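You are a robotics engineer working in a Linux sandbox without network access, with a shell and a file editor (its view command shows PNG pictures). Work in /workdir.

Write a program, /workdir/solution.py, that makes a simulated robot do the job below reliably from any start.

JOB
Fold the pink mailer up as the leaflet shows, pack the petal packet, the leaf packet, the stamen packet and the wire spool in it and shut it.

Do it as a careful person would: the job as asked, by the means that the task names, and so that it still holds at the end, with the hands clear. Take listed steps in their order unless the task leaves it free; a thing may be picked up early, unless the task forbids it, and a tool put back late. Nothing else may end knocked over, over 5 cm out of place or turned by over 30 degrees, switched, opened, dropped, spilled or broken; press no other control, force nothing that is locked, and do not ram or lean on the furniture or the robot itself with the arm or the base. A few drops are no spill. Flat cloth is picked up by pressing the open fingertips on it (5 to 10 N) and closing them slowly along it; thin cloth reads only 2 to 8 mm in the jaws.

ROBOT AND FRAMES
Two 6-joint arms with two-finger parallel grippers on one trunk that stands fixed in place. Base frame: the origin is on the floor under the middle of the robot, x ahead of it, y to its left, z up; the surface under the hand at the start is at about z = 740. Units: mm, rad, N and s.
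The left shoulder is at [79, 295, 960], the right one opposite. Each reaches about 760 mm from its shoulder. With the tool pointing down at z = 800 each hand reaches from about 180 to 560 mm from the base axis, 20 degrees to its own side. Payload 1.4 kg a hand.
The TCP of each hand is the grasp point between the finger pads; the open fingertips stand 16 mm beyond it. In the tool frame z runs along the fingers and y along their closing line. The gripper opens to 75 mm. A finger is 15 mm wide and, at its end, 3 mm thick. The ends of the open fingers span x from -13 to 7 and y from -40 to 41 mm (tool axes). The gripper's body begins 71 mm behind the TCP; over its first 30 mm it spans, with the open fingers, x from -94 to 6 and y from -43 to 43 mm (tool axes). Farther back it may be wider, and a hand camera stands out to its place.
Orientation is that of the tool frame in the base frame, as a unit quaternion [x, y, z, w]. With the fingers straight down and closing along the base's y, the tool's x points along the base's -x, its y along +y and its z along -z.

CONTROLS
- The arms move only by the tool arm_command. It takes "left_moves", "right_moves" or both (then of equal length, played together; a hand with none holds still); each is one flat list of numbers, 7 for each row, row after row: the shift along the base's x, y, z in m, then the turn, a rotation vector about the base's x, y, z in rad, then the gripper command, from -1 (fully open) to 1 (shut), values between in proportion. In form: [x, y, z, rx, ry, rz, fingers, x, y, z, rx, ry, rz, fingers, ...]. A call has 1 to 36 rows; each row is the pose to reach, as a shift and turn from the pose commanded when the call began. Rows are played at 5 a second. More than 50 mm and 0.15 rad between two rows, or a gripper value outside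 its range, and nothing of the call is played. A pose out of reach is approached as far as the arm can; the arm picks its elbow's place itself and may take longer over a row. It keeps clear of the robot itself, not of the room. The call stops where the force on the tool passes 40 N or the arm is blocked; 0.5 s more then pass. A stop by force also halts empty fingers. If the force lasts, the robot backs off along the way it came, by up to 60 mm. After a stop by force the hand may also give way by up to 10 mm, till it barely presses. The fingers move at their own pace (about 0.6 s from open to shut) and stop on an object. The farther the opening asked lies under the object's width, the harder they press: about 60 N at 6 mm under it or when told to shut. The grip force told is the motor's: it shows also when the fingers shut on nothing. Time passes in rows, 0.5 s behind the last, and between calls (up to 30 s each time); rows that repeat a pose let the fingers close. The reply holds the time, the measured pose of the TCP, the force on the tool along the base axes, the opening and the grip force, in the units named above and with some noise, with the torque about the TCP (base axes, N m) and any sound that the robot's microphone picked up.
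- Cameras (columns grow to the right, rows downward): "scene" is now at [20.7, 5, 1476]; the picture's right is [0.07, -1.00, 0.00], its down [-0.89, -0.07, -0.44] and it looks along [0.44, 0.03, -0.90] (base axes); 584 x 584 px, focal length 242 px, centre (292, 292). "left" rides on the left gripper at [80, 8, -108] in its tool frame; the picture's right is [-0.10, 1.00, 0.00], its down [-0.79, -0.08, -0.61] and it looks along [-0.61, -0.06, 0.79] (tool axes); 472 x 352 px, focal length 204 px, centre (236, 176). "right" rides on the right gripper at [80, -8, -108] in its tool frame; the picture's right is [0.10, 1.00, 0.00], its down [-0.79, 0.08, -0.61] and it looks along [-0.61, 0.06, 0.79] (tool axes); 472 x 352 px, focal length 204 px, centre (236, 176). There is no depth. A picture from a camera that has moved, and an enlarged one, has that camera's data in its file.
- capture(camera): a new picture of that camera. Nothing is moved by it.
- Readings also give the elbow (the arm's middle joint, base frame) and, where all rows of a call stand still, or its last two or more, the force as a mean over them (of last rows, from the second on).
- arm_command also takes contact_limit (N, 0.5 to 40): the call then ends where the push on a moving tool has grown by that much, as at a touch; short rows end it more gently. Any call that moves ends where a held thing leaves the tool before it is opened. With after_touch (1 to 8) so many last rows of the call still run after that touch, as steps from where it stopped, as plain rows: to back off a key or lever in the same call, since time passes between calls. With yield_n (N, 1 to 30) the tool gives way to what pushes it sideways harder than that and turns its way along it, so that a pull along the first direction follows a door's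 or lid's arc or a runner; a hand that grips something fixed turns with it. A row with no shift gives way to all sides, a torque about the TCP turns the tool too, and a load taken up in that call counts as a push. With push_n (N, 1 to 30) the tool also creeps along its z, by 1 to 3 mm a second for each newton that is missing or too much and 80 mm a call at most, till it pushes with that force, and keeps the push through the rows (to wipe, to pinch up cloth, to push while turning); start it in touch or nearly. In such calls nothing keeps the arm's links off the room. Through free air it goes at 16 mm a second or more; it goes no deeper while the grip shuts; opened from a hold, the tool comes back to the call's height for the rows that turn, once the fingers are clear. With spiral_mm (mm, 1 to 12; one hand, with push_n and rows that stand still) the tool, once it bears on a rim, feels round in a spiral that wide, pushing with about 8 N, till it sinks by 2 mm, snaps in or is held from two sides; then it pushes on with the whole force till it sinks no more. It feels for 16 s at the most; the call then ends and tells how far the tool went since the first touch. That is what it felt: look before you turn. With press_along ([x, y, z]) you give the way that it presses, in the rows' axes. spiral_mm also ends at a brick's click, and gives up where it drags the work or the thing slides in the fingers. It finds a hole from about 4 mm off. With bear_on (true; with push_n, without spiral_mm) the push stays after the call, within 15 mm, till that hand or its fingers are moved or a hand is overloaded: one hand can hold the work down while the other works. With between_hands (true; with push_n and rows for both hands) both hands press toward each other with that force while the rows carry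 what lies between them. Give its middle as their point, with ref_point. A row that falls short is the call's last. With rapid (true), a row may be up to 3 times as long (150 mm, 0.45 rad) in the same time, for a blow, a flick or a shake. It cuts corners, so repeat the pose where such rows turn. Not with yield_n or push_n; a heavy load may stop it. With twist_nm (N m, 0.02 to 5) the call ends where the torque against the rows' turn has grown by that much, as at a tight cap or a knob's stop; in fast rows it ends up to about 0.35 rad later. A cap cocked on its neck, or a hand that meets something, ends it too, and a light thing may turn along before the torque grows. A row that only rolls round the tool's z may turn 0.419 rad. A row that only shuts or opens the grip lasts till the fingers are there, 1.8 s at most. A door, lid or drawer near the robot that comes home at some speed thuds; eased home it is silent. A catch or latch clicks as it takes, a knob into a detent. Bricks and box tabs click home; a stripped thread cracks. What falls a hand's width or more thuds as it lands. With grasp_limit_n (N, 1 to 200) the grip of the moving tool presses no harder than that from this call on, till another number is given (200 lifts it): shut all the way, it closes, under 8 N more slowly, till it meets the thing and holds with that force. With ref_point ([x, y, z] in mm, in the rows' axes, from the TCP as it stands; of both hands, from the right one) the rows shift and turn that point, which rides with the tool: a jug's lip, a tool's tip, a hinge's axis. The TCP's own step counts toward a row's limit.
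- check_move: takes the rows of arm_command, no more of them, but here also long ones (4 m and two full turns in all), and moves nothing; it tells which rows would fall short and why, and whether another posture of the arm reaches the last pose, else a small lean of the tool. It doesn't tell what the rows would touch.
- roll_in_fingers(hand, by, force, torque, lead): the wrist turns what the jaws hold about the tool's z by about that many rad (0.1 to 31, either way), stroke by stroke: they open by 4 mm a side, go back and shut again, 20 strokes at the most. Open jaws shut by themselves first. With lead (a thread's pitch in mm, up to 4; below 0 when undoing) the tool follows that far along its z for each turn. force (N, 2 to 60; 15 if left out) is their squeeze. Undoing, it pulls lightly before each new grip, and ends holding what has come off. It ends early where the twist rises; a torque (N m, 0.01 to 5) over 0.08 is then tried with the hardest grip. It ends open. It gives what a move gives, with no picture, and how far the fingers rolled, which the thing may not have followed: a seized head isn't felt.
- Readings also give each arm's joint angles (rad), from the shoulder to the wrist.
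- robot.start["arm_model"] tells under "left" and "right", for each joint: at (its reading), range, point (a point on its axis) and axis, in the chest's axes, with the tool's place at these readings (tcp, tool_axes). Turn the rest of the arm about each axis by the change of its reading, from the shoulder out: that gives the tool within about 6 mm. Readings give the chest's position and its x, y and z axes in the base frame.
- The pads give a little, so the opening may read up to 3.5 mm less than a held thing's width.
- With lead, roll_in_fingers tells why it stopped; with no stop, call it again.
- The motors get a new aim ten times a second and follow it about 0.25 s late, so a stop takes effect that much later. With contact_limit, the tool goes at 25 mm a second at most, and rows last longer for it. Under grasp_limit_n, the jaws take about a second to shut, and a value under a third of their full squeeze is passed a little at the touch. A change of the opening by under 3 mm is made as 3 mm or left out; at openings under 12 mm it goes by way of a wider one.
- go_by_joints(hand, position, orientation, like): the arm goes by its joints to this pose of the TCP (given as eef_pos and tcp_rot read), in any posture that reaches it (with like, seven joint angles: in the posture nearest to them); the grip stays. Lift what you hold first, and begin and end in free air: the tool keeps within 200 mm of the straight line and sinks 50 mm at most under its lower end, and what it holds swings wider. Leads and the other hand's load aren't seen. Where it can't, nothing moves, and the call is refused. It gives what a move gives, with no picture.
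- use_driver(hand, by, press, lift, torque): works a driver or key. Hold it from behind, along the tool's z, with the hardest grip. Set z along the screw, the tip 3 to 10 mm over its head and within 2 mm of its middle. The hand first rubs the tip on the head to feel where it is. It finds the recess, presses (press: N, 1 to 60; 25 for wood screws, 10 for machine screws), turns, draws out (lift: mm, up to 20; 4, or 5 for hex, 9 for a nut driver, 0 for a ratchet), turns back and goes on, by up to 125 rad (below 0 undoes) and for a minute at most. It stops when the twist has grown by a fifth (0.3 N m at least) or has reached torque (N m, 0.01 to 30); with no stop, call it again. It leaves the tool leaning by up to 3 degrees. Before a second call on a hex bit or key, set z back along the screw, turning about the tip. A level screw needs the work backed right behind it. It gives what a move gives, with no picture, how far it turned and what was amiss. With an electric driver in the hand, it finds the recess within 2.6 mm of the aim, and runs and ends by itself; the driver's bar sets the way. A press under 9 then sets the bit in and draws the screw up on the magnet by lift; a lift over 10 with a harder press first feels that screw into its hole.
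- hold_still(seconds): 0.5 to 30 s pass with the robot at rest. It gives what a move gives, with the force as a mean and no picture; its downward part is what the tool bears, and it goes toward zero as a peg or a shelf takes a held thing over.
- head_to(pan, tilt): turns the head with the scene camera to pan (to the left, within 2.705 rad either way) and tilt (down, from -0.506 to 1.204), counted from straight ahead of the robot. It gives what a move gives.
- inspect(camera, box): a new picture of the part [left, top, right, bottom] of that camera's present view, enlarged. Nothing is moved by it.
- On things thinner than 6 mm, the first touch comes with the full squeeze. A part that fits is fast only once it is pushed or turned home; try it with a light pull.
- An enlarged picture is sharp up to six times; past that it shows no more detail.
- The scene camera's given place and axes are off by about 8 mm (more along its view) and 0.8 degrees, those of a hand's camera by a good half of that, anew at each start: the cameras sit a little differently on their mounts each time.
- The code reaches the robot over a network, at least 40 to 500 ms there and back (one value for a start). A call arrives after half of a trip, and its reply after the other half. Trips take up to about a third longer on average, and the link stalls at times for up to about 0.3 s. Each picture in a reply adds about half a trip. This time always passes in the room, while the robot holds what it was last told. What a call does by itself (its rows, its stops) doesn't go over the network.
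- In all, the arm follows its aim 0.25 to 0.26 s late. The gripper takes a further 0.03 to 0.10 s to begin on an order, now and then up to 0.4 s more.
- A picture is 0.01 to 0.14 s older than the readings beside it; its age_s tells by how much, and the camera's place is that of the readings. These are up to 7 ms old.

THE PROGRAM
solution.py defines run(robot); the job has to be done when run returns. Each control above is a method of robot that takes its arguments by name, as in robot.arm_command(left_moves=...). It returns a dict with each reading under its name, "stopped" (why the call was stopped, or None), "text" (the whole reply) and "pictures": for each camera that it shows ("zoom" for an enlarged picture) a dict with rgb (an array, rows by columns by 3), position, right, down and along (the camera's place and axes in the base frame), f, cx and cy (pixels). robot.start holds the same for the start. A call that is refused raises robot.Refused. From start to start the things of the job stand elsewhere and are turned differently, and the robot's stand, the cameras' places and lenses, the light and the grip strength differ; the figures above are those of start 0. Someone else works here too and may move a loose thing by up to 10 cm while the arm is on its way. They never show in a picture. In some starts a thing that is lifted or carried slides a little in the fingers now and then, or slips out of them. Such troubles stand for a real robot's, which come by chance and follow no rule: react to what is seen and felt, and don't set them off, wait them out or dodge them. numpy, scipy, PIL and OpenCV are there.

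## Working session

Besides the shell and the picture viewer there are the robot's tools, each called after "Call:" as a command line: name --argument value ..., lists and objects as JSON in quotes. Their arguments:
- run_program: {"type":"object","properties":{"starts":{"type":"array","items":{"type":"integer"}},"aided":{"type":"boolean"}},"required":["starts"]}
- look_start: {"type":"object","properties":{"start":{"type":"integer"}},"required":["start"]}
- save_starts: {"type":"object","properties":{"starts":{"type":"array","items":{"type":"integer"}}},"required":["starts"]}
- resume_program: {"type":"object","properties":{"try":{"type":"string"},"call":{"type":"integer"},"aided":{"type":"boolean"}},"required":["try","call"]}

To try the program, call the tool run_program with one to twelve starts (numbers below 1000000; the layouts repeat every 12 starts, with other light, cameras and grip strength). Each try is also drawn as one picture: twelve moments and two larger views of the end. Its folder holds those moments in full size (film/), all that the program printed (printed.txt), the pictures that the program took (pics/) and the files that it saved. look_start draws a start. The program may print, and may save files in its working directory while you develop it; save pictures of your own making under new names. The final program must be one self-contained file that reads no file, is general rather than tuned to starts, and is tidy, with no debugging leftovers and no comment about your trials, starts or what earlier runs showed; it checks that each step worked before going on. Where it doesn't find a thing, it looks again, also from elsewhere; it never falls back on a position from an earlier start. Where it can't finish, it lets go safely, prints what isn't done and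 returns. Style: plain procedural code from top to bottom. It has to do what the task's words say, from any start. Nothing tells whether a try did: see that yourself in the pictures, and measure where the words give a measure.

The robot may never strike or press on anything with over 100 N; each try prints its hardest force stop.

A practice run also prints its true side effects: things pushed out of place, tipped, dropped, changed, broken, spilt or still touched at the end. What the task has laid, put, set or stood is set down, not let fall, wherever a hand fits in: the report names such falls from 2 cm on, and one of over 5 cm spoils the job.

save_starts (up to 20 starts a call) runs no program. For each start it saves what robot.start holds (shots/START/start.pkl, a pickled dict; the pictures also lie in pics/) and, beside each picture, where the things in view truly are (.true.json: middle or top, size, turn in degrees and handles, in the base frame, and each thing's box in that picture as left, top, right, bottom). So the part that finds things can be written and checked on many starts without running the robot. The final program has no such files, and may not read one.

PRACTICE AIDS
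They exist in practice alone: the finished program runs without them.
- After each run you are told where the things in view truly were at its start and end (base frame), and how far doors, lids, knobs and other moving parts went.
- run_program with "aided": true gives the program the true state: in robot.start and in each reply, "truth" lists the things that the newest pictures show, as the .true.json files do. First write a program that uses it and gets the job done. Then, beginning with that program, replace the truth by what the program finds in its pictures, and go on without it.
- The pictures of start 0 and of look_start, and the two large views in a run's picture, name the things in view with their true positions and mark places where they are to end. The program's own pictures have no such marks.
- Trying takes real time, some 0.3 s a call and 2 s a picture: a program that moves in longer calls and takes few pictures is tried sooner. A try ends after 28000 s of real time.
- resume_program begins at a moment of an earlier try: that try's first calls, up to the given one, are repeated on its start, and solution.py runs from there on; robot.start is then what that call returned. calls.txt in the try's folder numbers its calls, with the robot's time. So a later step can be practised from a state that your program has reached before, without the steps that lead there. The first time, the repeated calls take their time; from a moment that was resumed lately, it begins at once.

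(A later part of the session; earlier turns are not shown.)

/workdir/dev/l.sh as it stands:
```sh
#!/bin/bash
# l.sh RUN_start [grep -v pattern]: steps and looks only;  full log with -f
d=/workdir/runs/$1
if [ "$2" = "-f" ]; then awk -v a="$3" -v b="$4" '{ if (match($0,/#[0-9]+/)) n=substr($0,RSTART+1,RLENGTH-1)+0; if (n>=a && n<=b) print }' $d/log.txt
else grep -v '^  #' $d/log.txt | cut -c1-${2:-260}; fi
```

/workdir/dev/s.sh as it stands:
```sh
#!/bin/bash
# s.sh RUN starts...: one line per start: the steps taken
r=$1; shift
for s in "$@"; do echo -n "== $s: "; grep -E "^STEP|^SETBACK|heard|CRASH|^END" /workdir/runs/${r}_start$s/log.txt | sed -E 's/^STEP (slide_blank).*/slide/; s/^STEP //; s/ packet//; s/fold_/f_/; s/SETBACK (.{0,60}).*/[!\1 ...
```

```bash
cd /workdir; cp solution.py dev/sol_046_dev.py; cp -r src dev/src_046; dev/s.sh 046 1 8 9 7; dev/l.sh 046_start9 200 | tail -75
```

```text
== 1: calibrate;park stamen;park leaf;park petal;park wire spool;slide;raise_front;f_front;raise_back;f_back;f_ears right;f_ears left;right_lid right;raise_side right;raise_side right;raise_side right;raise_side right;raise_side right;END t=713 RW=-8 K=81 Rbe=73 LW=-1 Rfe=71 F=81 Lbe=68 RO=2 LO=1 Lfe=87 RS=37 x=402 y=4 pe(473,447,9,-1) le(368,445,8,-2) st(354,-438,8,-1) wi(466,-439,8,50);

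== 8: calibrate;park petal;park leaf;slide;raise_front;raise_front;slide;raise_front;f_front;raise_back;f_back;f_ears right;f_ears right;f_ears left;right_lid right;raise_side right;f_side right;<click, click>;raise_side left;f_side left;f_side left;press_side left;press_side left;press_side left;press_side left;press_side left;END t=861 tuck=-1 RW=-10 K=89 Rbe=90 Rfe=90 F=89 RO=90 RS=79 LO=90 LS=70 Lfe=90 LI=107 Lbe=90 RI=100 x=397 pe(361,442,9,1) le(466,446,8,3) st(433,-448,8,25) wi(209,-446,8,-22);

== 9: calibrate;park stamen;park wire spool;park petal;park leaf;slide;raise_front;raise_front;f_front;raise_back;f_back;f_ears right;f_ears left;right_lid right;raise_side right;f_side right;right_lid right;f_side right;press_side right;<click, click>;raise_side left;f_side left;<click, click>;pack petal;pack leaf;pack stamen;pack wire spool;f_tuck;f_wings;shut_lid;END t=1141 F=89 RS=80 RO=90 RI=99 Lfe=90 Rbe=90 Rfe=90 LO=90 RW=89 LS=81 Lbe=90 K=91 LI=98 LW=89 lid=91 tuck=88 x=536 y=1 b=1 pein(-57,6,12,-5) lein(-4,8,11,-2) stin(38,22,11,0) wiin(42,-24,11,77);

== 7: calibrate;park wire spool;park stamen;park leaf;park petal;slide;slide;raise_front;raise_front;raise_front;f_front;raise_back;f_back;f_ears right;f_ears right;f_ears right;f_ears right;f_ears left;right_lid right;raise_side right;f_side right;right_lid right;f_side right;<click, click>;raise_side left;f_side left;f_side left;press_side left;<click, click>;pack petal;pack leaf;pack stamen;pack wire spool;f_tuck;f_wings;shut_lid;END t=1379 F=89 Lfe=90 Rfe=90 LO=90 LS=81 LI=98 RO=90 RI=100 RS=79 Lbe=90 Rbe=90 RW=89 K=91 LW=89 lid=91 tuck=88 x=534 y=5 b=2 pein(-56,8,12,-6) lein(-3,10,11,-2) stin(41,25,11,0) wiin(43,-22,11,-81);

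  things pe(471,304,7) le(361,241,73) st(286,-353,31) wi(363,-352,20) | true pe(470,310,9,5) le(359,245,8,74) st(287,-356,8,32) wi(363,-353,8,48)
STEP park stamen packet
  hand sees st (288,-354,31) | true st(287,-356,8,32)
LOOK #75 t=125 x=391 y=-11 b=-43 u0.000 | ERR  
  things pe(472,304,7) le(361,240,73) st(368,-438,0) wi(363,-352,19) | true pe(470,310,9,5) le(359,245,8,74) st(368,-440,8,1) wi(363,-353,8,48)
STEP park wire spool
  hand sees wi (363,-353,-1) | true wi(363,-353,8,48)
LOOK #93 t=153 x=391 y=-11 b=-43 u0.000 | ERR  
  things pe(471,304,7) le(361,241,73) st(368,-438,0) wi(472,-440,-14) | true pe(470,310,9,5) le(359,245,8,74) st(368,-440,8,1) wi(472,-440,8,78)
STEP park petal packet
  hand sees pe (471,307,5) | true pe(470,310,9,5)
LOOK #111 t=180 x=391 y=-11 b=-43 u0.000 | ERR  
  things pe(366,431,1) le(361,241,73) st(367,-439,-1) wi(471,-439,14) | true pe(363,441,9,0) le(359,245,8,74) st(368,-440,8,1) wi(472,-440,8,78)
STEP park leaf packet
  hand sees le (362,243,73) | true le(359,245,8,74)
LOOK #129 t=210 x=391 y=-11 b=-43 u0.000 | ERR  
  things pe(366,431,1) le(467,435,1) st(368,-438,0) wi(471,-439,14) | true pe(363,441,9,0) le(466,444,8,0) st(368,-440,8,1) wi(472,-440,8,78)
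STEP slide_blank 390 40 -60
LOOK #141 t=232 x=395 y=32 b=-64 u0.000 | ERR  
  things pe(366,431,1) le(468,434,0) st(368,-438,0) wi(472,-440,-19) | true pe(363,441,9,0) le(466,444,8,0) st(368,-440,8,1) wi(472,-440,8,78)
STEP raise_front
LOOK #158 t=269 F=-6 x=397 y=30 b=-64 u0.000 | ERR F-7 
STEP raise_front
LOOK #168 t=300 F=52 x=396 y=27 b=-64 u0.000 | ERR  
STEP fold_front
LOOK #176 t=332 F=82 x=396 y=27 b=-64 u0.000 | ERR  
STEP raise_back
LOOK #190 t=384 F=81 K=50 lid=3 RW=7 x=390 y=50 b=-41 u0.000 | ERR lid+8 
STEP fold_back
LOOK #202 t=431 F=76 K=94 lid=-2 Lbe=-22 LW=-1 Rbe=-24 RW=7 x=390 y=50 b=-41 u0.000 | ERR  
STEP fold_ears right
LOOK #217 t=490 F=82 K=78 lid=-1 Lbe=-23 LW=-1 Rfe=76 Rbe=88 RW=6 x=400 y=4 u0.000 | ERR  
STEP fold_ears left
LOOK #232 t=546 F=82 K=76 lid=-1 Lfe=88 Lbe=69 LW=1 Rfe=76 Rbe=88 RW=4 x=411 y=-10 b=-5 u0.000 | ERR K+6 
STEP right_lid right
LOOK #246 t=590 F=82 K=87 lid=-2 Lfe=88 Lbe=68 LW=2 Rfe=76 Rbe=88 RW=-12 x=397 y=-1 u0.000 | ERR  
STEP raise_side right
LOOK #259 t=631 F=80 K=86 lid=-2 Lfe=88 Lbe=70 LW=1 RO=42 RS=14 RI=-1 Rfe=91 Rbe=86 RW=-11 x=408 y=1 b=2 u0.000 | ERR RS+8 
STEP fold_side right
LOOK #272 t=676 F=83 K=86 lid=1 Lfe=88 Lbe=70 LW=4 RO=56 RS=31 RI=85 Rfe=92 Rbe=86 RW=-12 x=401 u0.000 | ERR RS-20 RO+5 RI+21 
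STEP right_lid right
LOOK #286 t=721 F=82 K=87 lid=-1 Lfe=88 Lbe=70 LW=2 RO=54 RS=32 RI=86 Rfe=92 Rbe=86 RW=-13 x=397 u0.000 | ERR RS-19 RI+22 
STEP fold_side right
LOOK #299 t=764 F=88 K=87 lid=-2 Lfe=88 Lbe=70 LW=1 RO=90 RS=74 RI=105 Rfe=92 Rbe=86 RW=-11 x=403 y=-2 u0.000 | ERR  
STEP press_side right
  NOTE 301 ['heard: click, click']
LOOK #304 t=780 F=90 K=90 lid=-2 Lfe=89 Lbe=70 RO=90 RS=81 RI=99 Rfe=90 Rbe=90 RW=-14 x=401 y=-1 u0.000 | ERR  
STEP raise_side left
LOOK #317 t=820 F=90 K=90 lid=-2 LO=47 LS=4 Lfe=92 Lbe=86 LW=1 RO=90 RS=81 RI=99 Rfe=90 Rbe=90 RW=-14 x=401 y=1 u0.000 | ERR Lbe+19 
STEP fold_side left
  NOTE 326 ['heard: click, click']
LOOK #330 t=864 F=90 K=90 LO=90 LS=81 LI=99 Lfe=90 Lbe=90 RO=90 RS=81 RI=99 Rfe=90 Rbe=90 RW=-12 x=398 y=2 b=1 u0.000 | ERR  
  things pe(366,431,0) le(467,434,0) st(368,-438,0) wi(471,-440,4) | true pe(363,441,9,0) le(466,444,8,0) st(368,-440,8,1) wi(472,-440,8,78)
STEP pack petal packet
  hand sees pe (363,436,0) | true pe(363,441,9,0)
LOOK #348 t=899 F=90 K=90 LO=90 LS=81 LI=99 Lfe=90 Lbe=90 LW=2 RO=90 RS=81 RI=99 Rfe=90 Rbe=90 RW=-10 x=397 y=4 u0.000 | ERR  pein(-43,6,12,1) ['petal packet']
  things le(467,434,1) st(367,-438,0) wi(472,-439,4) | true pein(-43,6,12,1) le(466,444,8,0) st(368,-440,8,1) wi(472,-440,8,78)
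STEP pack leaf packet
  hand sees le (465,441,1) | true le(466,444,8,0)
LOOK #367 t=935 F=90 K=90 LO=90 LS=81 LI=99 Lfe=90 Lbe=90 LW=1 RO=90 RS=81 RI=99 Rfe=90 Rbe=90 RW=-10 x=397 y=4 u0.000 | ERR  pein(-56,7,12,-5) lein(-4,9,11,-2) ['petal packet', 'leaf packet']
  things st(368,-438,0) wi(471,-439,-18) | true pein(-56,7,12,-5) lein(-4,9,11,-2) st(368,-440,8,1) wi(472,-440,8,78)
STEP pack stamen packet
  hand sees st (370,-440,0) | true st(368,-440,8,1)
LOOK #385 t=969 F=90 K=90 LO=90 LS=81 LI=99 Lfe=90 Lbe=90 LW=4 RO=90 RS=81 RI=99 Rfe=90 Rbe=90 RW=-11 x=400 y=4 b=1 u0.000 | ERR  pein(-57,7,12,-4) lein(-4,9,11,-2) stin(38,22,11,1) ['petal packet', '
  things wi(472,-439,1) | true pein(-57,7,12,-4) lein(-4,9,11,-2) stin(38,22,11,1) wi(472,-440,8,78)
STEP pack wire spool
  hand sees wi (471,-440,12) | true wi(472,-440,8,78)
LOOK #402 t=1003 F=90 K=90 LO=90 LS=81 LI=99 Lfe=90 Lbe=90 LW=3 RO=90 RS=81 RI=99 Rfe=90 Rbe=90 RW=-11 x=400 y=4 b=1 u0.000 | ERR  pein(-57,7,12,-4) lein(-4,9,11,-2) stin(38,23,11,1) wiin(43,-22,11,78
STEP fold_tuck
LOOK #417 t=1053 F=90 K=90 lid=-6 tuck=66 LO=90 LS=81 LI=99 Lfe=90 Lbe=90 LW=1 RO=90 RS=81 RI=99 Rfe=90 Rbe=90 RW=-16 x=417 b=-1 u0.000 | ERR RW-5 x-5 pein(-57,7,12,-5) lein(-5,9,11,-2) stin(38,23,11,
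STEP fold_wings
LOOK #436 t=1104 F=90 K=90 lid=45 tuck=54 LO=90 LS=81 LI=99 Lfe=90 Lbe=90 LW=88 RO=90 RS=81 RI=99 Rfe=90 Rbe=90 RW=89 x=535 y=2 u0.000 | ERR lid+4 tuck-9 pein(-57,6,12,-4) lein(-5,8,11,-1) stin(38,23,
STEP shut_lid
LOOK #451 t=1141 F=90 K=90 lid=136 tuck=90 LO=90 LS=81 LI=99 Lfe=90 Lbe=90 LW=88 RO=90 RS=81 RI=99 Rfe=90 Rbe=90 RW=89 x=535 u0.000 | ERR lid+44 pein(-57,6,12,-5) lein(-4,8,11,-2) stin(38,22,11,0) wii
END t=1141 F=89 RS=80 RO=90 RI=99 Lfe=90 Rbe=90 Rfe=90 LO=90 RW=89 LS=81 Lbe=90 K=91 LI=98 LW=89 lid=91 tuck=88 x=536 y=1 b=1 pein(-57,6,12,-5) lein(-4,8,11,-2) stin(38,22,11,0) wiin(42,-24,11,77)
```

View /workdir/runs/046_start9/film.png

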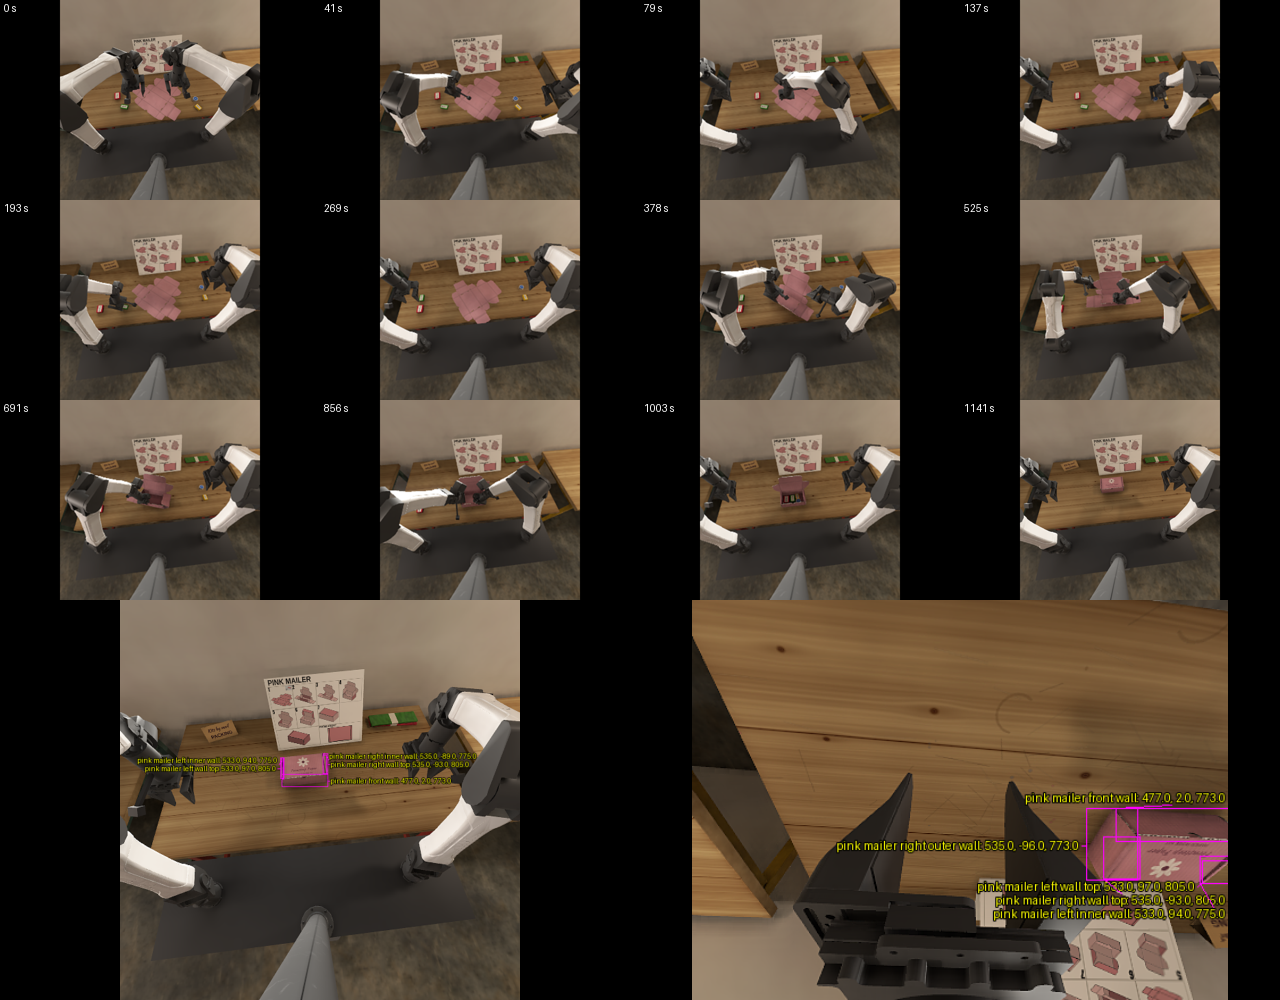

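```bash
cd /workdir; dev/l.sh 046_start1 220 | sed -n '/right_lid/,$p' | head -8; n=$(grep -n "STEP raise_side" runs/046_start1/log.txt | head -1 | cut -d: -f1); sed -n "$n,+32p" runs/046_start1/log.txt | cut -c1-200; echo; n=$(grep -n "STEP raise_side" runs/046_start9/log.txt | head -1 | cut -d: -f1); sed -n "$n,+26p" runs/046_start9/log.txt | cut -c1-200
```

```text
STEP right_lid right
LOOK #242 t=518 F=81 K=86 lid=-1 Lfe=87 Lbe=68 LW=-2 Rfe=72 Rbe=74 RW=-9 x=397 y=-2 u0.001 | ERR  
STEP raise_side right
LOOK #255 t=556 F=81 K=86 lid=-2 Lfe=88 Lbe=68 LW=-3 RO=1 RS=31 Rfe=72 Rbe=72 RW=-10 x=403 y=2 b=1 u0.000 | ERR  
STEP raise_side right
LOOK #268 t=595 F=80 K=84 lid=-2 Lfe=88 Lbe=68 LW=-2 RO=-1 RS=32 RI=2 Rfe=72 Rbe=73 RW=-10 x=404 y=3 b=1 u0.001 | ERR  
STEP raise_side right
LOOK #281 t=634 F=81 K=84 lid=-3 Lfe=88 Lbe=68 LW=-6 RS=37 RI=-3 Rfe=72 Rbe=73 RW=-10 x=403 y=2 b=1 u0.001 | ERR LW-4 
STEP raise_side right
  #243 take_panel:2 l(-39,-59,25) e(-1,-0,-0) g60 f5 | 
  #244 take_panel:3 l(-37,-56,26) e(1,2,0) g2 f3 | K=84 F=85 x=400
  #245 carry:2 l(-35,-53,32) e(2,4,1) g2 f3 | y=-4 tilt=3
  #246 carry:4 l(-34,-55,28) e(2,2,2) g2 f14 | F=88 y=-0 tilt=0
  #247 raise_side:12 r(232,-5,44) e(1,3,1) g75 f4 l(-45,-59,33) e(-2,0,0) g2 f4 | LO=7 y=3 tilt=7
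  #248 raise_side:15 r(182,-9,40) e(1,-1,-5) g75 f5 | 
  #249 raise_side:16 l(-36,-58,28) e(2,2,3) g2 f14 | RO=5 LO=1 RS=2 RI=2 x=402 y=1 tilt=0
  #250 raise_side:18 r(75,-10,131) e(-1,-2,-1) g75 f4 | 
  #251 wait | 
  #252 raise_side:20 r(194,-7,120) e(-1,1,1) g75 f5 | RS=34 RI=-1
  #253 raise_side:21 l(-89,-62,95) e(-1,0,0) g56 f3 | F=81
LOOK #255 t=556 F=81 K=86 lid=-2 Lfe=88 Lbe=68 LW=-3 RO=1 RS=31 Rfe=72 Rbe=72 RW=-10 x=403 y=2 b=1 u0.000 | ERR  
STEP raise_side right
  #256 take_panel:2 l(-39,-59,25) e(-1,-0,-0) g60 f3 | 
  #257 take_panel:3 l(-38,-57,25) e(0,1,0) g2 f3 | F=85 x=405
  #258 carry:2 l(-38,-53,32) e(0,4,1) g2 f3 | x=407 tilt=3
  #259 carry:4 l(-36,-54,28) e(2,3,2) g2 f11 | F=87 x=402 tilt=0
  #260 raise_side:12 r(231,-6,43) e(0,2,0) g75 f4 l(-46,-58,32) e(-2,2,-1) g2 f5 | LO=7 y=3 tilt=7
  #261 raise_side:15 r(184,-10,40) e(3,-2,-5) g75 f4 | RO=10 RS=49 RI=3
  #262 raise_side:16 l(-39,-57,28) e(1,3,2) g2 f14 | RO=14 LO=1 RS=60 RI=6 tilt=0
  #263 raise_side:18 r(75,-10,130) e(-1,-2,-2) g75 f5 | 
  #264 wait | 
  #265 raise_side:20 r(195,-6,119) e(0,2,1) g75 f5 | RS=35 RI=-0
  #266 raise_side:21 l(-89,-63,95) e(-1,0,-0) g56 f3 | F=81
LOOK #268 t=595 F=80 K=84 lid=-2 Lfe=88 Lbe=68 LW=-2 RO=-1 RS=32 RI=2 Rfe=72 Rbe=73 RW=-10 x=404 y=3 b=1 u0.001 | ERR  
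STEP raise_side right
  #269 take_panel:2 l(-40,-60,25) e(-2,-1,-1) g60 f4 | 
  #270 take_panel:3 l(-38,-58,26) e(0,1,0) g2 f3 | F=84 x=406
  #271 carry:2 l(-38,-54,32) e(-0,3,1) g2 f4 | x=408 tilt=3
  #272 carry:4 l(-37,-53,28) e(1,4,3) g2 f13 | F=88 x=403 tilt=0
  #273 raise_side:12 r(233,-4,42) e(2,4,-0) g75 f4 l(-46,-60,33) e(-3,1,0) g2 f3 | LO=7 x=401 tilt=7
  #274 raise_side:15 r(183,-11,40) e(3,-3,-4) g75 f4 | RO=10 RS=49 RI=3 y=5

STEP raise_side right
  #247 take_panel:2 l(-39,-59,26) e(-1,-0,1) g60 f3 | 
  #248 take_panel:3 l(-38,-57,26) e(0,2,1) g2 f3 | F=86 x=401
  #249 carry:2 l(-37,-54,31) e(1,3,1) g2 f3 | tilt=3
  #250 carry:4 l(-36,-55,29) e(2,3,4) g2 f14 | F=88 tilt=0
  #251 raise_side:12 r(232,-6,43) e(1,2,1) g75 f3 l(-46,-60,32) e(-3,0,-1) g2 f4 | LO=6 y=5 tilt=6
  #252 raise_side:15 r(181,-11,43) e(1,-3,-2) g75 f5 | 
  #253 raise_side:16 l(-37,-54,30) e(3,6,4) g2 f15 | RS=3 RO=6 RI=2 LO=1 x=404 y=2 tilt=0
  #254 raise_side:18 r(75,-9,131) e(-0,-1,-1) g75 f5 | RS=11 RO=88 RI=5 Rbe=89 Rfe=89 x=406 b=2
  #255 wait | 
  #256 raise_side:20 r(195,-7,120) e(-1,1,2) g75 f5 | RS=6 RO=46 RI=1
  #257 raise_side:21 l(-87,-62,95) e(1,1,0) g56 f3 | F=82
LOOK #259 t=631 F=80 K=86 lid=-2 Lfe=88 Lbe=70 LW=1 RO=42 RS=14 RI=-1 Rfe=91 Rbe=86 RW=-11 x=408 y=1 b=2 u0.000 | ERR RS+8 
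STEP fold_side right
  #260 take_panel:2 l(-40,-60,26) e(-2,-1,0) g60 f4 | 
  #261 take_panel:3 l(-37,-58,26) e(1,0,0) g2 f2 | F=85 x=410
  #262 carry:2 l(-36,-53,32) e(1,4,2) g2 f4 | x=412 tilt=3
  #263 carry:4 l(-37,-54,28) e(-0,3,3) g2 f14 | F=88 x=402 y=3 tilt=0
  #264 fold_side:23 r(207,-2,47) e(-0,-3,-2) g52 f3 l(-36,-56,29) e(1,5,4) g2 f19 | Rbe=85
  #265 fold_side:27 r(79,2,63) e(-0,4,2) g52 f5 | RS=88 RO=86 RI=13 Rbe=89
  #266 fold_side:28 r(88,0,35) e(-3,8,6) g26 f6 | RS=98 RO=89 RI=59
  #267 fold_side:29 r(93,-3,36) e(-2,5,2) g9 f6 | RS=70 RI=110
  #268 fold_side:33 r(92,-0,39) e(-3,8,8) g9 f21 | 
  #269 fold_side:34 r(93,-47,89) e(-2,1,1) g40 f3 | RS=51 RO=51 RI=64 Rbe=85
  #270 fold_side:35 l(-84,-61,96) e(1,2,1) g56 f3 | F=82
LOOK #272 t=676 F=83 K=86 lid=1 Lfe=88 Lbe=70 LW=4 RO=56 RS=31 RI=85 Rfe=92 Rbe=86 RW=-12 x=401 u0.000 | ERR RS-20 RO+5 RI+21 
STEP right_lid right
```

```bash
cd /workdir; cat src/p2_vision.py
```

```text
# ---------------------------------------------------------------- pictures

def as_view(picture):
    """A picture as its camera's data, its brightness, and how red and how blue it is against green."""
    rgb = np.log(cv2.GaussianBlur(picture['rgb'].astype(np.float32), (0, 0), 0.7) + 8)
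    return dict(position=np.array(picture['position'], float), f=picture['f'], centre=vec(picture['cx'], picture['cy']),
                axes=np.column_stack([picture['right'], picture['down'], picture['along']]),
                bright=np.exp(rgb.max(2)), red=rgb[..., 0] - rgb[..., 1], blue=rgb[..., 2] - rgb[..., 1])


def project(view, points):
    """Column and row of points of the base frame, counted from the middle of the first pixel."""
    seen = (points - view['position']) @ view['axes']
    return view['centre'] - 0.5 + view['f'] * seen[..., :2] / np.maximum(seen[..., 2:], 1)


def cast(view, pixels, z=TABLE):
    """The points at height z that these pixels show."""
    rays = np.insert((pixels + 0.5 - view['centre']) / view['f'], 2, 1, axis=-1) @ view['axes'].T
    return view['position'] + rays * (z - view['position'][2]) / rays[..., 2:]


def sample(image, pixels, outside=0.0):
    return map_coordinates(image, [pixels[..., 1], pixels[..., 0]], order=1, cval=outside)


def shifted(view, errors):
    return dict(view, position=view['position'] + errors[:3], axes=from_rotvec(errors[3:6]) @ view['axes'])


def scene_view(points):
    """A picture of the scene camera, enlarged to these points."""
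    pixels = project(world['scene'], np.array(points))
    box = np.clip(np.r_[pixels.min(0), pixels.max(0) + 1], 0, np.tile(2 * world['scene']['centre'], 2))
    reply = world['robot'].inspect(camera='scene', box=[int(edge) for edge in box])
    return shifted(as_view(reply['pictures']['zoom']), world['scene errors'])


def hand_view(h):
    """A picture of a hand's camera, with the camera's place in the tool frame and the links' angles."""
    view, (p, R) = as_view(world['robot'].capture(camera=h)['pictures'][h]), pose(arms[h]['read'], motor_angles(h))
    return dict(view, position=(view['position'] - p) @ R, axes=R.T @ view['axes'], q=link_angles(h))


def placed(view, model, errors):
    """A hand_view() with the camera's place in the base frame."""
    p, R = pose(model, view['q'])
    return dict(view, position=p + R @ (view['position'] + errors[6:9]),
                axes=R @ from_rotvec(errors[9:12]) @ view['axes'])


def over_table(view, far):
    """The mask of a picture's part that shows the room in front of the robot, up to x = far."""
    x, y, _ = cast(view, np.indices(view['red'].shape)[::-1].T).T
    return (x > 150) & (x < far) & (abs(y) < 500)


def learn_colours(views):
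    """Redness and blueness of the card and of the table's wood, as this camera has them."""
    red, blue, bright = np.hstack([np.array([view['red'], view['blue'], view['bright']])[:, over_table(view, 640)]
                                   for view in views])
    warm = (red > 0.14) & (red < 0.6) & (blue > -1) & (blue < 0.3) & (bright > 90)
    split = -0.2
    for _ in range(8):
        card, wood = (vec(np.median(red[warm & part]), np.median(blue[warm & part]))
                      for part in (blue > split, blue < split))
        split = (card[1] + wood[1]) / 2
    return card, wood


def card_and_wood(view, colours):
    """Masks of what has the card's colour, also where it is overexposed, and of what has the wood's."""
    card, wood = colours
    red, blue, bright = view['red'], view['blue'], view['bright']
    bluer = blue > (card[1] + wood[1]) / 2
    pink = (red > card[0] * 0.55) & (red < card[0] + 0.45) | (bright > 252) & (red + blue > card.sum() * 0.3)
    return pink & bluer & (bright > 22), ~bluer & (red > wood[0] * 0.4) & (bright > 50)


def largest(mask):
    _, labels, stats, _ = cv2.connectedComponentsWithStats(np.uint8(mask))
    return labels == 1 + np.argmax(np.r_[stats[1:, cv2.CC_STAT_AREA], 0])


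def square(size):
    return np.ones((int(size) | 1,) * 2, np.uint8)


# ---------------------------------------------------------------- the mailer in a picture

def number_blank():
    """A map of the flat blank, a pixel a mm, that holds each panel's number; its origin is at (300, 300)."""
    numbers = np.full((600, 600), -1, np.int16)
    for number, (*_, outline) in enumerate(PANELS.values()):
        cv2.fillPoly(numbers, [np.int32(np.round(np.array(outline) + 300))], number)
    return numbers


def trace_cut_edges():
    """Points 4 mm apart on the blank's cut edges: their panels' numbers, places, outward normals, and whether
    they lie on the outline rather than in a slit."""
    found = []
    for number, (*_, outline) in enumerate(PANELS.values()):
        for a, b in zip(np.array(outline), np.roll(outline, -1, axis=0)):
            length = norm(b - a)
            for t in np.arange(2, length - 1.9, 4) / length:
                point, out = a + (b - a) * t, vec(b[1] - a[1], a[0] - b[0]) / length
                free = [BLANK[tuple(np.int32(np.round(point + out * gap + 300))[::-1])] < 0 for gap in (1.6, 6)]
                if free[0]:
                    found.append((number, (*point, 0), (*out, 0), free[1]))
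    return [np.array(column) for column in zip(*found)]


BLANK = number_blank()
EDGE_PANELS, EDGE_POINTS, EDGE_NORMALS, ON_OUTLINE = trace_cut_edges()
OUTLINES = [np.insert(np.array(outline, float), 2, 0, axis=1) for *_, outline in PANELS.values()]


def mark_card(view):
    """Add maps of the card's faces (1, else -1, and 0 where the background looks the same), of contours, and of
    cut edges, which show as thin pale lines."""
    mm = view['f'] / norm(vec(420, 0, TABLE + 60) - view['position'])
    first = world['first view']
    scale = view['f'] / first['f']
    enlarge = np.c_[scale * np.eye(2), view['centre'] - 0.5 - scale * (first['centre'] - 0.5)]
    was_pink, was_pale = (cv2.warpAffine(first[key], enlarge, view['red'].shape[::-1]) for key in ('pink', 'pale'))
    pink, wood = card_and_wood(view, world['colours'])
    faces = np.select([pink, ~wood & (view['bright'] > 245)], [1 - was_pink, 1 - was_pale], -1).astype(np.float32)
    pale = np.clip(1 - view['red'] / world['colours'][0][0], 0, 0.7) / 0.7
    lines = cv2.morphologyEx(pale, cv2.MORPH_TOPHAT, square(7 * mm))
    slope = np.hypot(*np.gradient(np.log(view['bright']))) + np.hypot(*np.gradient(view['blue']))
    return dict(view, mm=mm, faces=faces, lines=cv2.GaussianBlur(lines, (0, 0), mm),
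                contours=cv2.GaussianBlur(np.minimum(slope * 8, 1), (0, 0), mm))


def silhouette(view, poses):
    mask = np.zeros(view['faces'].shape, np.uint8)
    for outline, (R, t) in zip(OUTLINES, poses.values()):
        face = 1.5 * np.sign((view['position'] - t) @ R[:, 2]) * UP
        cv2.fillPoly(mask, [np.int32(8 * project(view, (outline + face) @ R.T + t))], 1, shift=3)
    return mask


def likeness(view, shape):
    """How well a mailer of this shape explains a picture: about the mm² of card that it accounts for."""
    poses = panel_poses(shape)
    mask = silhouette(view, poses)
    faces = cv2.mean(view['faces'], mask)[0] * cv2.countNonZero(mask) / view['mm'] ** 2

    R, t = (np.array(part) for part in zip(*poses.values()))
    eyes = np.einsum('pi,pij->pj', view['position'] - t, R)
    near = 1.5 * np.sign(eyes) * UP
    rays = eyes[EDGE_PANELS] - EDGE_POINTS
    rays /= norm(rays)[:, None]
    facing, length = (rays * EDGE_NORMALS).sum(1), np.hypot((rays * EDGE_NORMALS).sum(1), rays[:, 2])
    points = EDGE_POINTS + near[EDGE_PANELS] * (facing < 0.2)[:, None]
    points = np.einsum('nij,nj->ni', R[EDGE_PANELS], points) + t[EDGE_PANELS]
    flat = (points[None] - t[:, None]) @ R
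    part = flat[..., 2:] / (flat[..., 2:] - eyes[:, None, 2:] + 1e-9)
    through = np.clip(flat + (eyes[:, None] - flat) * part + 300.5, 0, 599).astype(int)
    hidden = ((BLANK[through[..., 1], through[..., 0]] == np.arange(len(R))[:, None]) & (part[..., 0] > 0.003)).any(0)
    pixels = project(view, points)
    return faces + ~hidden @ (40 * facing * (facing > 0.2) * (sample(view['lines'], pixels) - 0.15)
                              + 12 * length * (sample(view['contours'], pixels) - 0.3))


def fit_shape(view, shape, creases):
    """Change a shape's place and the angles of these creases till it explains the picture best.
    Where the picture tells little, a crease keeps its angle."""
    expected = {name: shape[name] for name in creases}
    slides = [{'x': 1}, {'y': 1}, {'bearing': 0.5}]
    folds = [{name: 1} for name in creases]
    pairs = [{'back': 1, 'lid': -1.3}, {'lid': 1, 'tuck': -2}]
    pairs += [{h + ' outer': 1, h + other: -2} for h in HANDS for other in (' top', ' inner')]
    folds += [pair for pair in pairs if set(pair) <= set(creases)]

    def best_of(way, sizes):
        trials = [{**shape, **{key: shape[key] + size * part for key, part in way.items()}} for size in sizes]
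        return max((trial for trial in trials if all(-45 < trial[name] < 145 for name in creases)), default=shape,
                   key=lambda trial: likeness(view, trial) - sum(5 * min(abs(trial[name] - angle), 30)
                                                                 for name, angle in expected.items()))

    for reach, ways in ((16, slides), (6, slides), (2, slides), (None, folds), (2, slides + folds), (None, folds),
                        (1, slides + folds), (0.5, slides + folds)):
        for _ in range(8 if reach else 1):
            before = shape
            for way in ways:
                shape = best_of(way, (0, -reach, reach) if reach else np.arange(-120, 121, 3))
            if shape == before:
                break
    return shape


def unexplained(view, shape):
    """The share of the card in a picture that lies outside a shape."""
    card = largest(cv2.morphologyEx(np.uint8(view['faces'] > 0), cv2.MORPH_OPEN, square(5)))
    return 1 - cv2.dilate(silhouette(view, panel_poses(shape)), square(4 * view['mm']))[card].mean() if card.any() else 1


def search(view, shapes):
    """The place, anywhere in a picture, at which one of these shapes fits best."""
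    def middle(mask):
        return cast(view, np.argwhere(mask)[:, ::-1].mean(0), TABLE + 20)

    card = largest(cv2.morphologyEx(np.uint8((view['faces'] > 0) & over_table(view, 800)), cv2.MORPH_OPEN, square(3)))
    if not card.any():
        raise Setback('the mailer is not in view')
    guesses = [dict(shape, x=420, y=0, bearing=bearing) for shape in shapes for bearing in range(-180, 180, 6)]
    for guess in guesses:
        guess['x'], guess['y'], _ = (420, 0, 0) + middle(card) - middle(silhouette(view, panel_poses(guess)))
    return fit_shape(view, max(guesses, key=lambda guess: likeness(view, guess)), [])


def mark_outside(view, colours):
    """Add a map of how many pixels each one lies outside the card (inside: below 0), and of where that is sure."""
    card, wood = card_and_wood(view, colours)
    card = largest(cv2.morphologyEx(np.uint8(card), cv2.MORPH_OPEN, square(3)))
    wood = cv2.morphologyEx(np.uint8(wood), cv2.MORPH_OPEN, square(5)) > 0
    to_card, to_wood = (cv2.distanceTransform(np.uint8(~mask), cv2.DIST_L2, cv2.DIST_MASK_PRECISE)
                        for mask in (card, wood))
    hidden = cv2.morphologyEx(np.uint8(~card & ~wood), cv2.MORPH_OPEN, square(5))
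    hidden[[0, -1]] = hidden[:, [0, -1]] = 1
    return dict(view, outside=cv2.GaussianBlur(to_card - to_wood, (0, 0), 1), sure=1.0 - cv2.dilate(hidden, square(9)))


def outline_pixels(view, shape):
    """Where the flat blank's outline lies in a picture; of an edge that faces the camera its foot shows."""
    R, t = panel_poses(shape)['floor']
    points, normals = EDGE_POINTS[ON_OUTLINE] @ R.T + t, EDGE_NORMALS[ON_OUTLINE] @ R.T
    points[:, 2] += np.where(((view['position'] - points) * normals).sum(1) > 0, -0.8, 1.5)
    return project(view, points)


def fit_outline(views, pixels_of, spreads):
    """The errors, of about these spreads, with which pixels_of(errors) lie on the blank's outline in all views,
    and the share of the outline that then does."""
    errors = np.zeros(len(spreads))
    for tolerance in (20, 10, 5, 2.5, 1.5, 1.2):
        seen = [sample(view['sure'], pixels) > 0.5 for view, pixels in zip(views, pixels_of(errors))]

        def misfit(scaled):
            found = np.concatenate([sample(view['outside'], np.clip(pixels[use], 0, vec(*view['sure'].shape[::-1]) - 1))
                                    for view, pixels, use in zip(views, pixels_of(scaled * spreads), seen)])
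            return np.r_[found / np.hypot(1, found / tolerance) / 4, scaled]

        fit = least_squares(misfit, errors / spreads + 1e-3, diff_step=1e-2, max_nfev=8)
        errors = fit.x * spreads
    return errors, np.mean(abs(fit.fun[:-len(spreads)]) < 0.25)


# ---------------------------------------------------------------- the things to pack in a picture

SIZES = {'petal packet': (64, 46, 18), 'leaf packet': (60, 36, 17), 'stamen packet': (50, 30, 17),
         'wire spool': (40, 40, 17)}


def coloured_patches(view, name, colours):
    """The hulls of the patches in a thing's colour that lie over the table, the largest first."""
    red, blue = view['red'] - colours[1][0], view['blue'] - colours[1][1]
    mask = {'petal packet': (red > 0.55) & (blue > 0.15), 'leaf packet': (red < -0.35) & (blue < 0.05),
            'stamen packet': (red > -0.25) & (blue < -0.5), 'wire spool': (red < -0.38) & (blue > 0.55)}[name]
    mask = cv2.morphologyEx(np.uint8(mask & (view['bright'] > 35)), cv2.MORPH_CLOSE, square(5))
    patches = []
    for blob in cv2.findContours(mask, cv2.RETR_EXTERNAL, cv2.CHAIN_APPROX_NONE)[0]:
        hull = np.float32(cv2.convexHull(blob))
        outline = cast(view, hull[:, 0], TABLE + 10)
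        area, (x, y, _) = cv2.contourArea(np.float32(outline[:, :2])), outline.mean(0)
        if 60 < area < 7000 and world['edge'] - 30 < x < world['edge'] + 520 and abs(y) < 660:
            patches.append((area, hull))
    return [hull for _, hull in sorted(patches, key=lambda patch: -patch[0])[:3]]


def coloured_corners(name, place):
    """Corners of a thing's coloured part: the whole of a packet, the round label of the spool."""
    length, width, height = SIZES[name]
    if length == width:
        corners = [16.5 * level(angle) + height * UP for angle in range(0, 360, 30)]
    else:
        corners = [(X * length / 2, Y * width / 2, Z * height) for X in (-1, 1) for Y in (-1, 1) for Z in (0, 1)]
    return np.array(corners) @ turn(UP, place[2]).T + (*place[:2], TABLE)


def find_thing(view, name, colours):
    """A thing's x, y and the bearing of its long side, or None if the picture does not show it whole."""
    for hull in coloured_patches(view, name, colours):
        def overlap(place):
            outline = cv2.convexHull(np.float32(project(view, coloured_corners(name, place))))
            common = cv2.intersectConvexConvex(hull, outline)[0]
            return common / (cv2.contourArea(hull) + cv2.contourArea(outline) - common)

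        x, y, _ = cast(view, hull[:, 0], TABLE + 10).mean(0)
        place = max((vec(x, y, bearing) for bearing in range(0, 180, 15)), key=overlap)
        for step in (6, 6, 3, 3, 1.5, 1.5, 0.7, 0.4):
            for way in np.diag([1, 1, 2]):
                place = max((place + way * step * k for k in (0, -1, 1)), key=overlap)
        if overlap(place) > 0.6:
            return place
    return None


# ---------------------------------------------------------------- looking round

def table_view():
    return scene_view([(x, y, TABLE) for x in (140, 900) for y in (-640, 640)])


def mailer_view():
    """A picture of the mailer as it is expected to be, with a margin."""
    corners = np.vstack([outline @ R.T + t for outline, (R, t) in zip(OUTLINES, panel_poses(mailer).values())])
    return scene_view(np.vstack([corners + 50 * level(bearing) for bearing in (0, 90, 180, 270)]))


def locate(name, overview):
    """find_thing() in pictures enlarged to the patches of the thing's colour in an overview."""
    for hull in coloured_patches(overview, name, world['colours']):
        spot = cast(overview, hull[:, 0], TABLE + 10).mean(0)
        place = find_thing(scene_view([spot + 110 * level(bearing) for bearing in (0, 90, 180, 270)]), name,
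                           world['colours'])
        if place is not None:
            return place
    return None


def survey():
    """Learn the colours, the table's extent and the background, and find the flat blank."""
    view = world['first view'] = table_view()
    world['colours'] = learn_colours([view])
    pink, wood = card_and_wood(view, world['colours'])
    blank = largest(cv2.morphologyEx(np.uint8(pink & over_table(view, 780)), cv2.MORPH_OPEN, square(5)))
    apart = cv2.dilate(np.uint8(blank), square(7)) == 0
    view['pink'], view['pale'] = (cv2.dilate(np.float32(mask & apart), square(3))
                                  for mask in (pink, ~wood & (view['bright'] > 150)))
    view['table'] = np.float32(blank | wood & (view['bright'] > 0.6 * np.median(view['bright'][wood])))
    rows = [x for x in range(150, 400, 5) if np.mean(on_table([(x, y) for y in range(-300, 301, 10)])) < 0.7]
    world['edge'] = max(rows, default=150)
    mailer.update(search(mark_card(view), [{name: 0 for name in PANELS if name != 'floor'}]))


def find_mailer(creases):
    """Fit the mailer's place and these creases to a new picture, which is returned. If the mailer is not as
    expected, it is searched for on the whole table, also in the shape that it was last seen in."""
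    for again in (False, True):
        if again:
            mailer.update(search(mark_card(table_view()), [mailer, world['last seen']]))
        view = mark_card(mailer_view())
        mailer.update(fit_shape(view, dict(mailer), creases))
        if unexplained(view, mailer) < 0.04:
            break
    world['last seen'] = dict(mailer)
    return view


def on_table(places):
    view = world['first view']
    return sample(view['table'], project(view, np.insert(np.array(places, float), 2, TABLE, axis=1))) > 0.5


def calibrate_scene_camera():
    """Fit the scene camera's mount, and the flat blank's place, to the blank's outline."""
    view = mark_outside(mailer_view(), world['colours'])

    def blank(errors):
        return {**mailer, **{key: mailer[key] + error for key, error in zip(('x', 'y', 'bearing'), errors[6:])}}

    errors, share = fit_outline([view], lambda errors: [outline_pixels(shifted(view, errors), blank(errors))],
                                vec(8, 8, 12, 0.014, 0.014, 0.014, 40, 40, 5))
    if share < 0.6:
        raise Setback('the flat mailer was not found')
    world['scene errors'] = errors[:6]
    world['first view'] = shifted(world['first view'], errors)
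    mailer.update(blank(errors))
    world['last seen'] = dict(mailer)


def calibrate_arm(h):
    """Look at the flat blank from many poses, and fit the arm's errors to those pictures."""
    chance, poses = np.random.default_rng(len(h)), []
    while len(poses) < 12:
        roll = -30 * SIDE[h] + chance.uniform(-100, 100)
        p = vec(390, (at(0, 40)[1] + 80 * SIDE[h]) / 2, TABLE) + chance.uniform((-70, -100, 50), (90, 100, 100))
        R = from_rotvec(chance.uniform(-0.65, 0.65, 3) * (1, 1, 0)) @ tool(roll)
        if within_reach(h, p, R, floor=70) and (p + HULL @ R.T)[:, 0].max() < 580:
            poses.append((roll, p, R))
    views = []
    for _, p, R in sorted(poses, key=lambda entry: entry[0]):
        move({h: [dict(p=p + 15 * UP, R=R, g=0, swing=True), dict(p=p, n=2), dict(n=1)]}, speed=42)
        views.append(hand_view(h))
    stand_by(h)
    colours = learn_colours([placed(view, arms[h]['read'], np.zeros(18)) for view in views])
    views = [mark_outside(view, colours) for view in views]

    def pixels_of(errors):
        model = corrected(arms[h]['read'], errors)
        return [outline_pixels(placed(view, model, errors), mailer) for view in views]

    errors, share = fit_outline(views, pixels_of, np.repeat([0.03, 0.07, 5, 0.008, 20, 0.03], 3))
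    if share < 0.7:
        raise Setback(f'the {h} hand did not see the mailer where it was expected')
    arms[h].update(true=corrected(arms[h]['read'], errors), errors=errors, colours=colours)
    arms[h]['p'], arms[h]['R'] = pose(arms[h]['true'], arms[h]['q'])
```

```bash
cd /workdir; for s in 1 7; do n=$(grep -n "STEP fold_ears" runs/046_start$s/log.txt | head -1 | cut -d: -f1); m=$(grep -n "STEP right_lid" runs/046_start$s/log.txt | head -1 | cut -d: -f1); sed -n "$n,${m}p" runs/046_start$s/log.txt | grep -v "take_panel\|carry" | cut -c1-170; echo; done
```

```text
STEP fold_ears right
  #203 fold_ear:12 r(129,-91,29) e(1,-1,-1) g0 f3 | 
  #204 fold_ear:15 r(66,-36,29) e(-1,-6,-3) g0 f4 | Rfe=151
  #205 wait | 
  #206 fold_ear:17 r(165,-34,60) e(1,0,-2) g0 f2 | Rfe=87
  #207 fold_ear:12 r(109,109,34) e(1,-0,2) g0 f3 | 
  #208 fold_ear:15 r(59,39,39) e(-7,9,9) g0 f3 | RW=8 K=74 Rbe=129 x=404 y=8 b=4
  #209 wait | 
  #210 fold_ear:17 r(165,13,59) e(1,1,-1) g0 f4 | Rbe=73 Rfe=70
  #211 fold_ears:6 l(-89,-61,95) e(-1,1,-0) g56 f2 | F=81
LOOK #213 t=423 F=80 K=76 Lbe=-20 Rfe=72 Rbe=73 RW=8 x=406 y=7 b=4 u0.001 | ERR  
STEP fold_ears left
  #218 fold_ear:12 l(-131,-92,28) e(-2,-2,-2) g0 f1 | 
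  #219 fold_ear:15 l(-68,-37,30) e(-1,-6,-2) g0 f4 | Lfe=153
  #220 wait | 
  #221 fold_ear:17 l(-164,-33,62) e(-0,0,-0) g0 f3 | Lfe=88
  #222 fold_ear:12 l(-109,117,19) e(0,1,2) g0 f2 | 
  #223 fold_ear:15 l(-61,46,44) e(5,7,7) g0 f5 | K=72 Lbe=122 x=414 y=-9 b=-6
  #224 wait | Lbe=120
  #225 fold_ear:17 l(-166,22,67) e(-1,0,-1) g0 f4 | Lbe=68
  #226 fold_ears:6 r(84,-64,96) e(-2,1,1) g56 f2 | F=81
LOOK #228 t=476 F=82 K=76 lid=1 Lfe=87 Lbe=69 LW=-2 Rfe=72 Rbe=74 RW=8 x=414 y=-9 b=-5 u0.001 | ERR  
STEP right_lid right

STEP fold_ears right
  #229 fold_ear:12 r(130,-92,28) e(1,-2,-2) g0 f3 | 
  #230 fold_ear:15 r(68,-38,31) e(0,-8,-1) g0 f6 | Rfe=150
  #231 wait | 
  #232 fold_ear:17 r(165,-33,61) e(0,1,-2) g0 f2 | Rfe=87
  #233 fold_ear:12 r(109,105,34) e(-0,-3,-0) g0 f2 | 
  #234 fold_ear:15 r(55,40,42) e(-12,11,12) g0 f4 | Rbe=21
  #235 wait | 
  #236 fold_ear:17 r(165,12,59) e(0,1,-0) g0 f5 | Rfe=73
  #237 fold_ears:6 l(-86,-62,95) e(0,0,-0) g56 f4 | F=80
LOOK #239 t=565 F=80 K=87 lid=-1 Lbe=-19 LW=-1 Rfe=77 Rbe=20 RW=6 x=410 y=4 u0.000 | ERR  
STEP fold_ears right
  #244 fold_ear:12 r(130,96,28) e(2,-1,-1) g0 f2 | 
  #245 fold_ear:15 r(56,42,44) e(-10,10,12) g0 f3 | K=83
  #246 wait | 
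  #247 fold_ear:17 r(164,15,62) e(-1,0,-0) g0 f4 | 
  #248 fold_ears:6 l(-87,-63,94) e(1,1,-1) g56 f3 | F=80
LOOK #250 t=604 F=80 K=84 Lbe=-19 Rfe=77 Rbe=22 RW=7 x=412 y=1 u0.000 | ERR  
STEP fold_ears right
  #255 fold_ear:12 r(131,99,28) e(3,0,1) g0 f2 | 
  #256 fold_ear:15 r(57,43,45) e(-10,10,11) g0 f4 | 
  #257 wait | 
  #258 fold_ear:17 r(164,16,62) e(-0,-0,-2) g0 f4 | 
  #259 fold_ears:6 l(-88,-64,94) e(1,0,-1) g55 f3 | F=80
LOOK #261 t=643 F=80 K=84 lid=-1 Lbe=-20 Rfe=77 Rbe=22 RW=8 x=413 u0.000 | ERR y-2 
STEP fold_ears right
  #266 fold_ear:12 r(129,100,27) e(1,-0,1) g0 f2 | 
  #267 fold_ear:15 r(58,41,42) e(-8,7,8) g0 f5 | Rbe=150 K=73
  #268 wait | 
  #269 fold_ear:17 r(166,15,65) e(1,-1,0) g0 f4 | Rbe=86
  #270 fold_ears:6 l(-88,-64,94) e(0,-1,-1) g56 f3 | F=80
LOOK #272 t=681 F=81 K=74 Lbe=-20 LW=-1 Rfe=78 Rbe=88 RW=5 x=410 y=1 u0.000 | ERR  
STEP fold_ears left
  #277 fold_ear:12 l(-129,-93,28) e(-0,-2,-2) g0 f3 | 
  #278 fold_ear:15 l(-68,-37,27) e(-1,-7,-5) g0 f6 | Lfe=152
  #279 wait | 
  #280 fold_ear:17 l(-163,-33,61) e(1,1,-1) g0 f3 | Lfe=88
  #281 fold_ear:12 l(-111,117,17) e(-1,0,1) g0 f2 | 
  #282 fold_ear:15 l(-60,46,42) e(6,6,6) g0 f4 | Lbe=144 K=66
  #283 wait | 
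  #284 fold_ear:17 l(-166,21,67) e(-1,-1,-2) g0 f4 | Lbe=83 K=68
  #285 fold_ears:6 r(89,-64,94) e(-1,-0,-1) g55 f2 | F=81
LOOK #287 t=738 F=80 K=70 lid=-1 Lfe=89 Lbe=84 LW=-1 Rfe=78 Rbe=88 RW=4 x=413 y=2 u0.000 | ERR  
STEP right_lid right
```

```bash
cd /workdir; for s in 1 8 9 7; do echo "== $s"; n=$(grep -n "STEP raise_front" runs/046_start$s/log.txt | head -1 | cut -d: -f1); m=$(grep -n "STEP fold_front" runs/046_start$s/log.txt | head -1 | cut -d: -f1); sed -n "$n,${m}p" runs/046_start$s/log.txt | grep "get_under\|LOOK\|raise_front:7" | cut -c1-170; done
```

```text
== 1
  #155 get_under_front:8 r(82,-87,6) e(2,0,1) g75 f2 l(-84,-115,42) e(-4,1,-1) g74 f3 | 
  #156 get_under_front:10 r(78,-88,3) e(-2,-3,2) g67 f15 | 
  #157 get_under_front:12 r(82,-76,63) e(2,-2,-2) g75 f2 l(-79,-85,44) e(1,-1,-1) g75 f3 | F=7 x=406 y=31 tilt=2
LOOK #164 t=242 F=47 x=405 y=30 b=-56 u0.000 | ERR  
== 8
  #113 get_under_front:8 r(82,-86,6) e(2,2,0) g74 f2 l(-83,-115,39) e(-3,0,-3) g75 f3 | 
  #114 get_under_front:10 r(78,-87,3) e(-2,-2,2) g67 f16 | 
  #115 get_under_front:12 r(81,-74,62) e(1,-1,-3) g75 f2 l(-76,-85,43) e(4,-1,-1) g75 f3 | x=401 y=28
LOOK #122 t=190 F=-2 x=400 y=27 b=-56 u0.000 | ERR  
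  #123 get_under_front:8 r(83,-86,6) e(3,2,1) g75 f2 l(-83,-115,40) e(-3,1,-3) g75 f3 | 
  #124 get_under_front:10 r(82,-87,3) e(2,-2,2) g67 f16 | 
  #125 get_under_front:12 r(80,-76,64) e(-0,-2,-1) g75 f2 l(-78,-85,43) e(2,-1,-2) g75 f4 | x=404 y=26
LOOK #132 t=219 F=1 x=402 y=25 b=-56 u0.000 | ERR x-2 
LOOK #137 t=232 x=399 y=35 b=-60 u0.000 | ERR  
  #138 get_under_front:8 r(81,-87,5) e(1,0,-0) g74 f3 l(-84,-116,40) e(-4,-0,-3) g75 f3 | 
  #139 get_under_front:10 r(78,-87,4) e(-2,-2,2) g68 f16 | 
  #140 get_under_front:12 r(81,-74,63) e(1,-1,-2) g75 f3 l(-77,-85,40) e(3,-1,-5) g75 f5 | F=7 x=402 y=32
LOOK #147 t=262 F=50 x=400 y=31 b=-60 u0.000 | ERR  
== 9
  #149 get_under_front:8 r(83,-88,6) e(3,-1,0) g75 f1 l(-84,-117,39) e(-4,-1,-4) g75 f2 | 
  #150 get_under_front:10 r(80,-90,3) e(-0,-5,1) g66 f15 | y=34
  #151 get_under_front:12 r(82,-75,62) e(2,-1,-3) g75 f3 l(-80,-83,44) e(-0,1,-1) g75 f4 | x=396 y=30
LOOK #158 t=269 F=-6 x=397 y=30 b=-64 u0.000 | ERR F-7 
  #159 get_under_front:8 r(82,-88,6) e(2,-0,0) g75 f1 l(-85,-116,40) e(-5,-1,-3) g75 f3 | 
  #160 get_under_front:10 r(78,-90,3) e(-2,-5,2) g67 f15 | y=32
  #161 get_under_front:12 r(81,-76,64) e(1,-3,-1) g75 f3 l(-78,-85,42) e(2,-1,-3) g75 f3 | F=7 y=27 tilt=2
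LOOK #168 t=300 F=52 x=396 y=27 b=-64 u0.000 | ERR  
== 7
  #161 get_under_front:8 r(85,-90,6) e(5,-2,1) g75 f2 l(-84,-116,42) e(-4,-0,-0) g75 f4 | 
  #162 get_under_front:10 r(81,-89,3) e(1,-4,1) g66 f15 | 
  #163 get_under_front:12 r(80,-76,63) e(0,-3,-2) g75 f2 l(-80,-84,44) e(-0,0,-1) g75 f4 | 
LOOK #170 t=309 x=436 y=29 b=-58 u0.000 | ERR  
  #171 get_under_front:8 r(85,-87,7) e(5,0,2) g75 f1 l(-83,-116,42) e(-3,-0,-1) g75 f4 | 
  #172 get_under_front:10 r(80,-90,4) e(0,-5,2) g65 f17 | 
  #173 get_under_front:12 r(82,-77,64) e(2,-3,-1) g75 f3 l(-79,-84,42) e(1,-1,-3) g75 f4 | 
LOOK #180 t=341 F=-2 x=435 y=29 b=-58 u0.000 | ERR  
  #181 get_under_front:8 r(83,-89,7) e(3,-1,1) g75 f1 l(-83,-115,41) e(-3,1,-1) g75 f4 | 
  #182 get_under_front:10 r(80,-89,3) e(0,-4,2) g66 f16 | 
  #183 get_under_front:12 r(82,-78,65) e(2,-5,-0) g75 f2 l(-80,-85,39) e(-0,-1,-6) g75 f6 | F=7 y=29
LOOK #190 t=373 F=50 x=436 y=26 b=-59 u0.000 | ERR  
```

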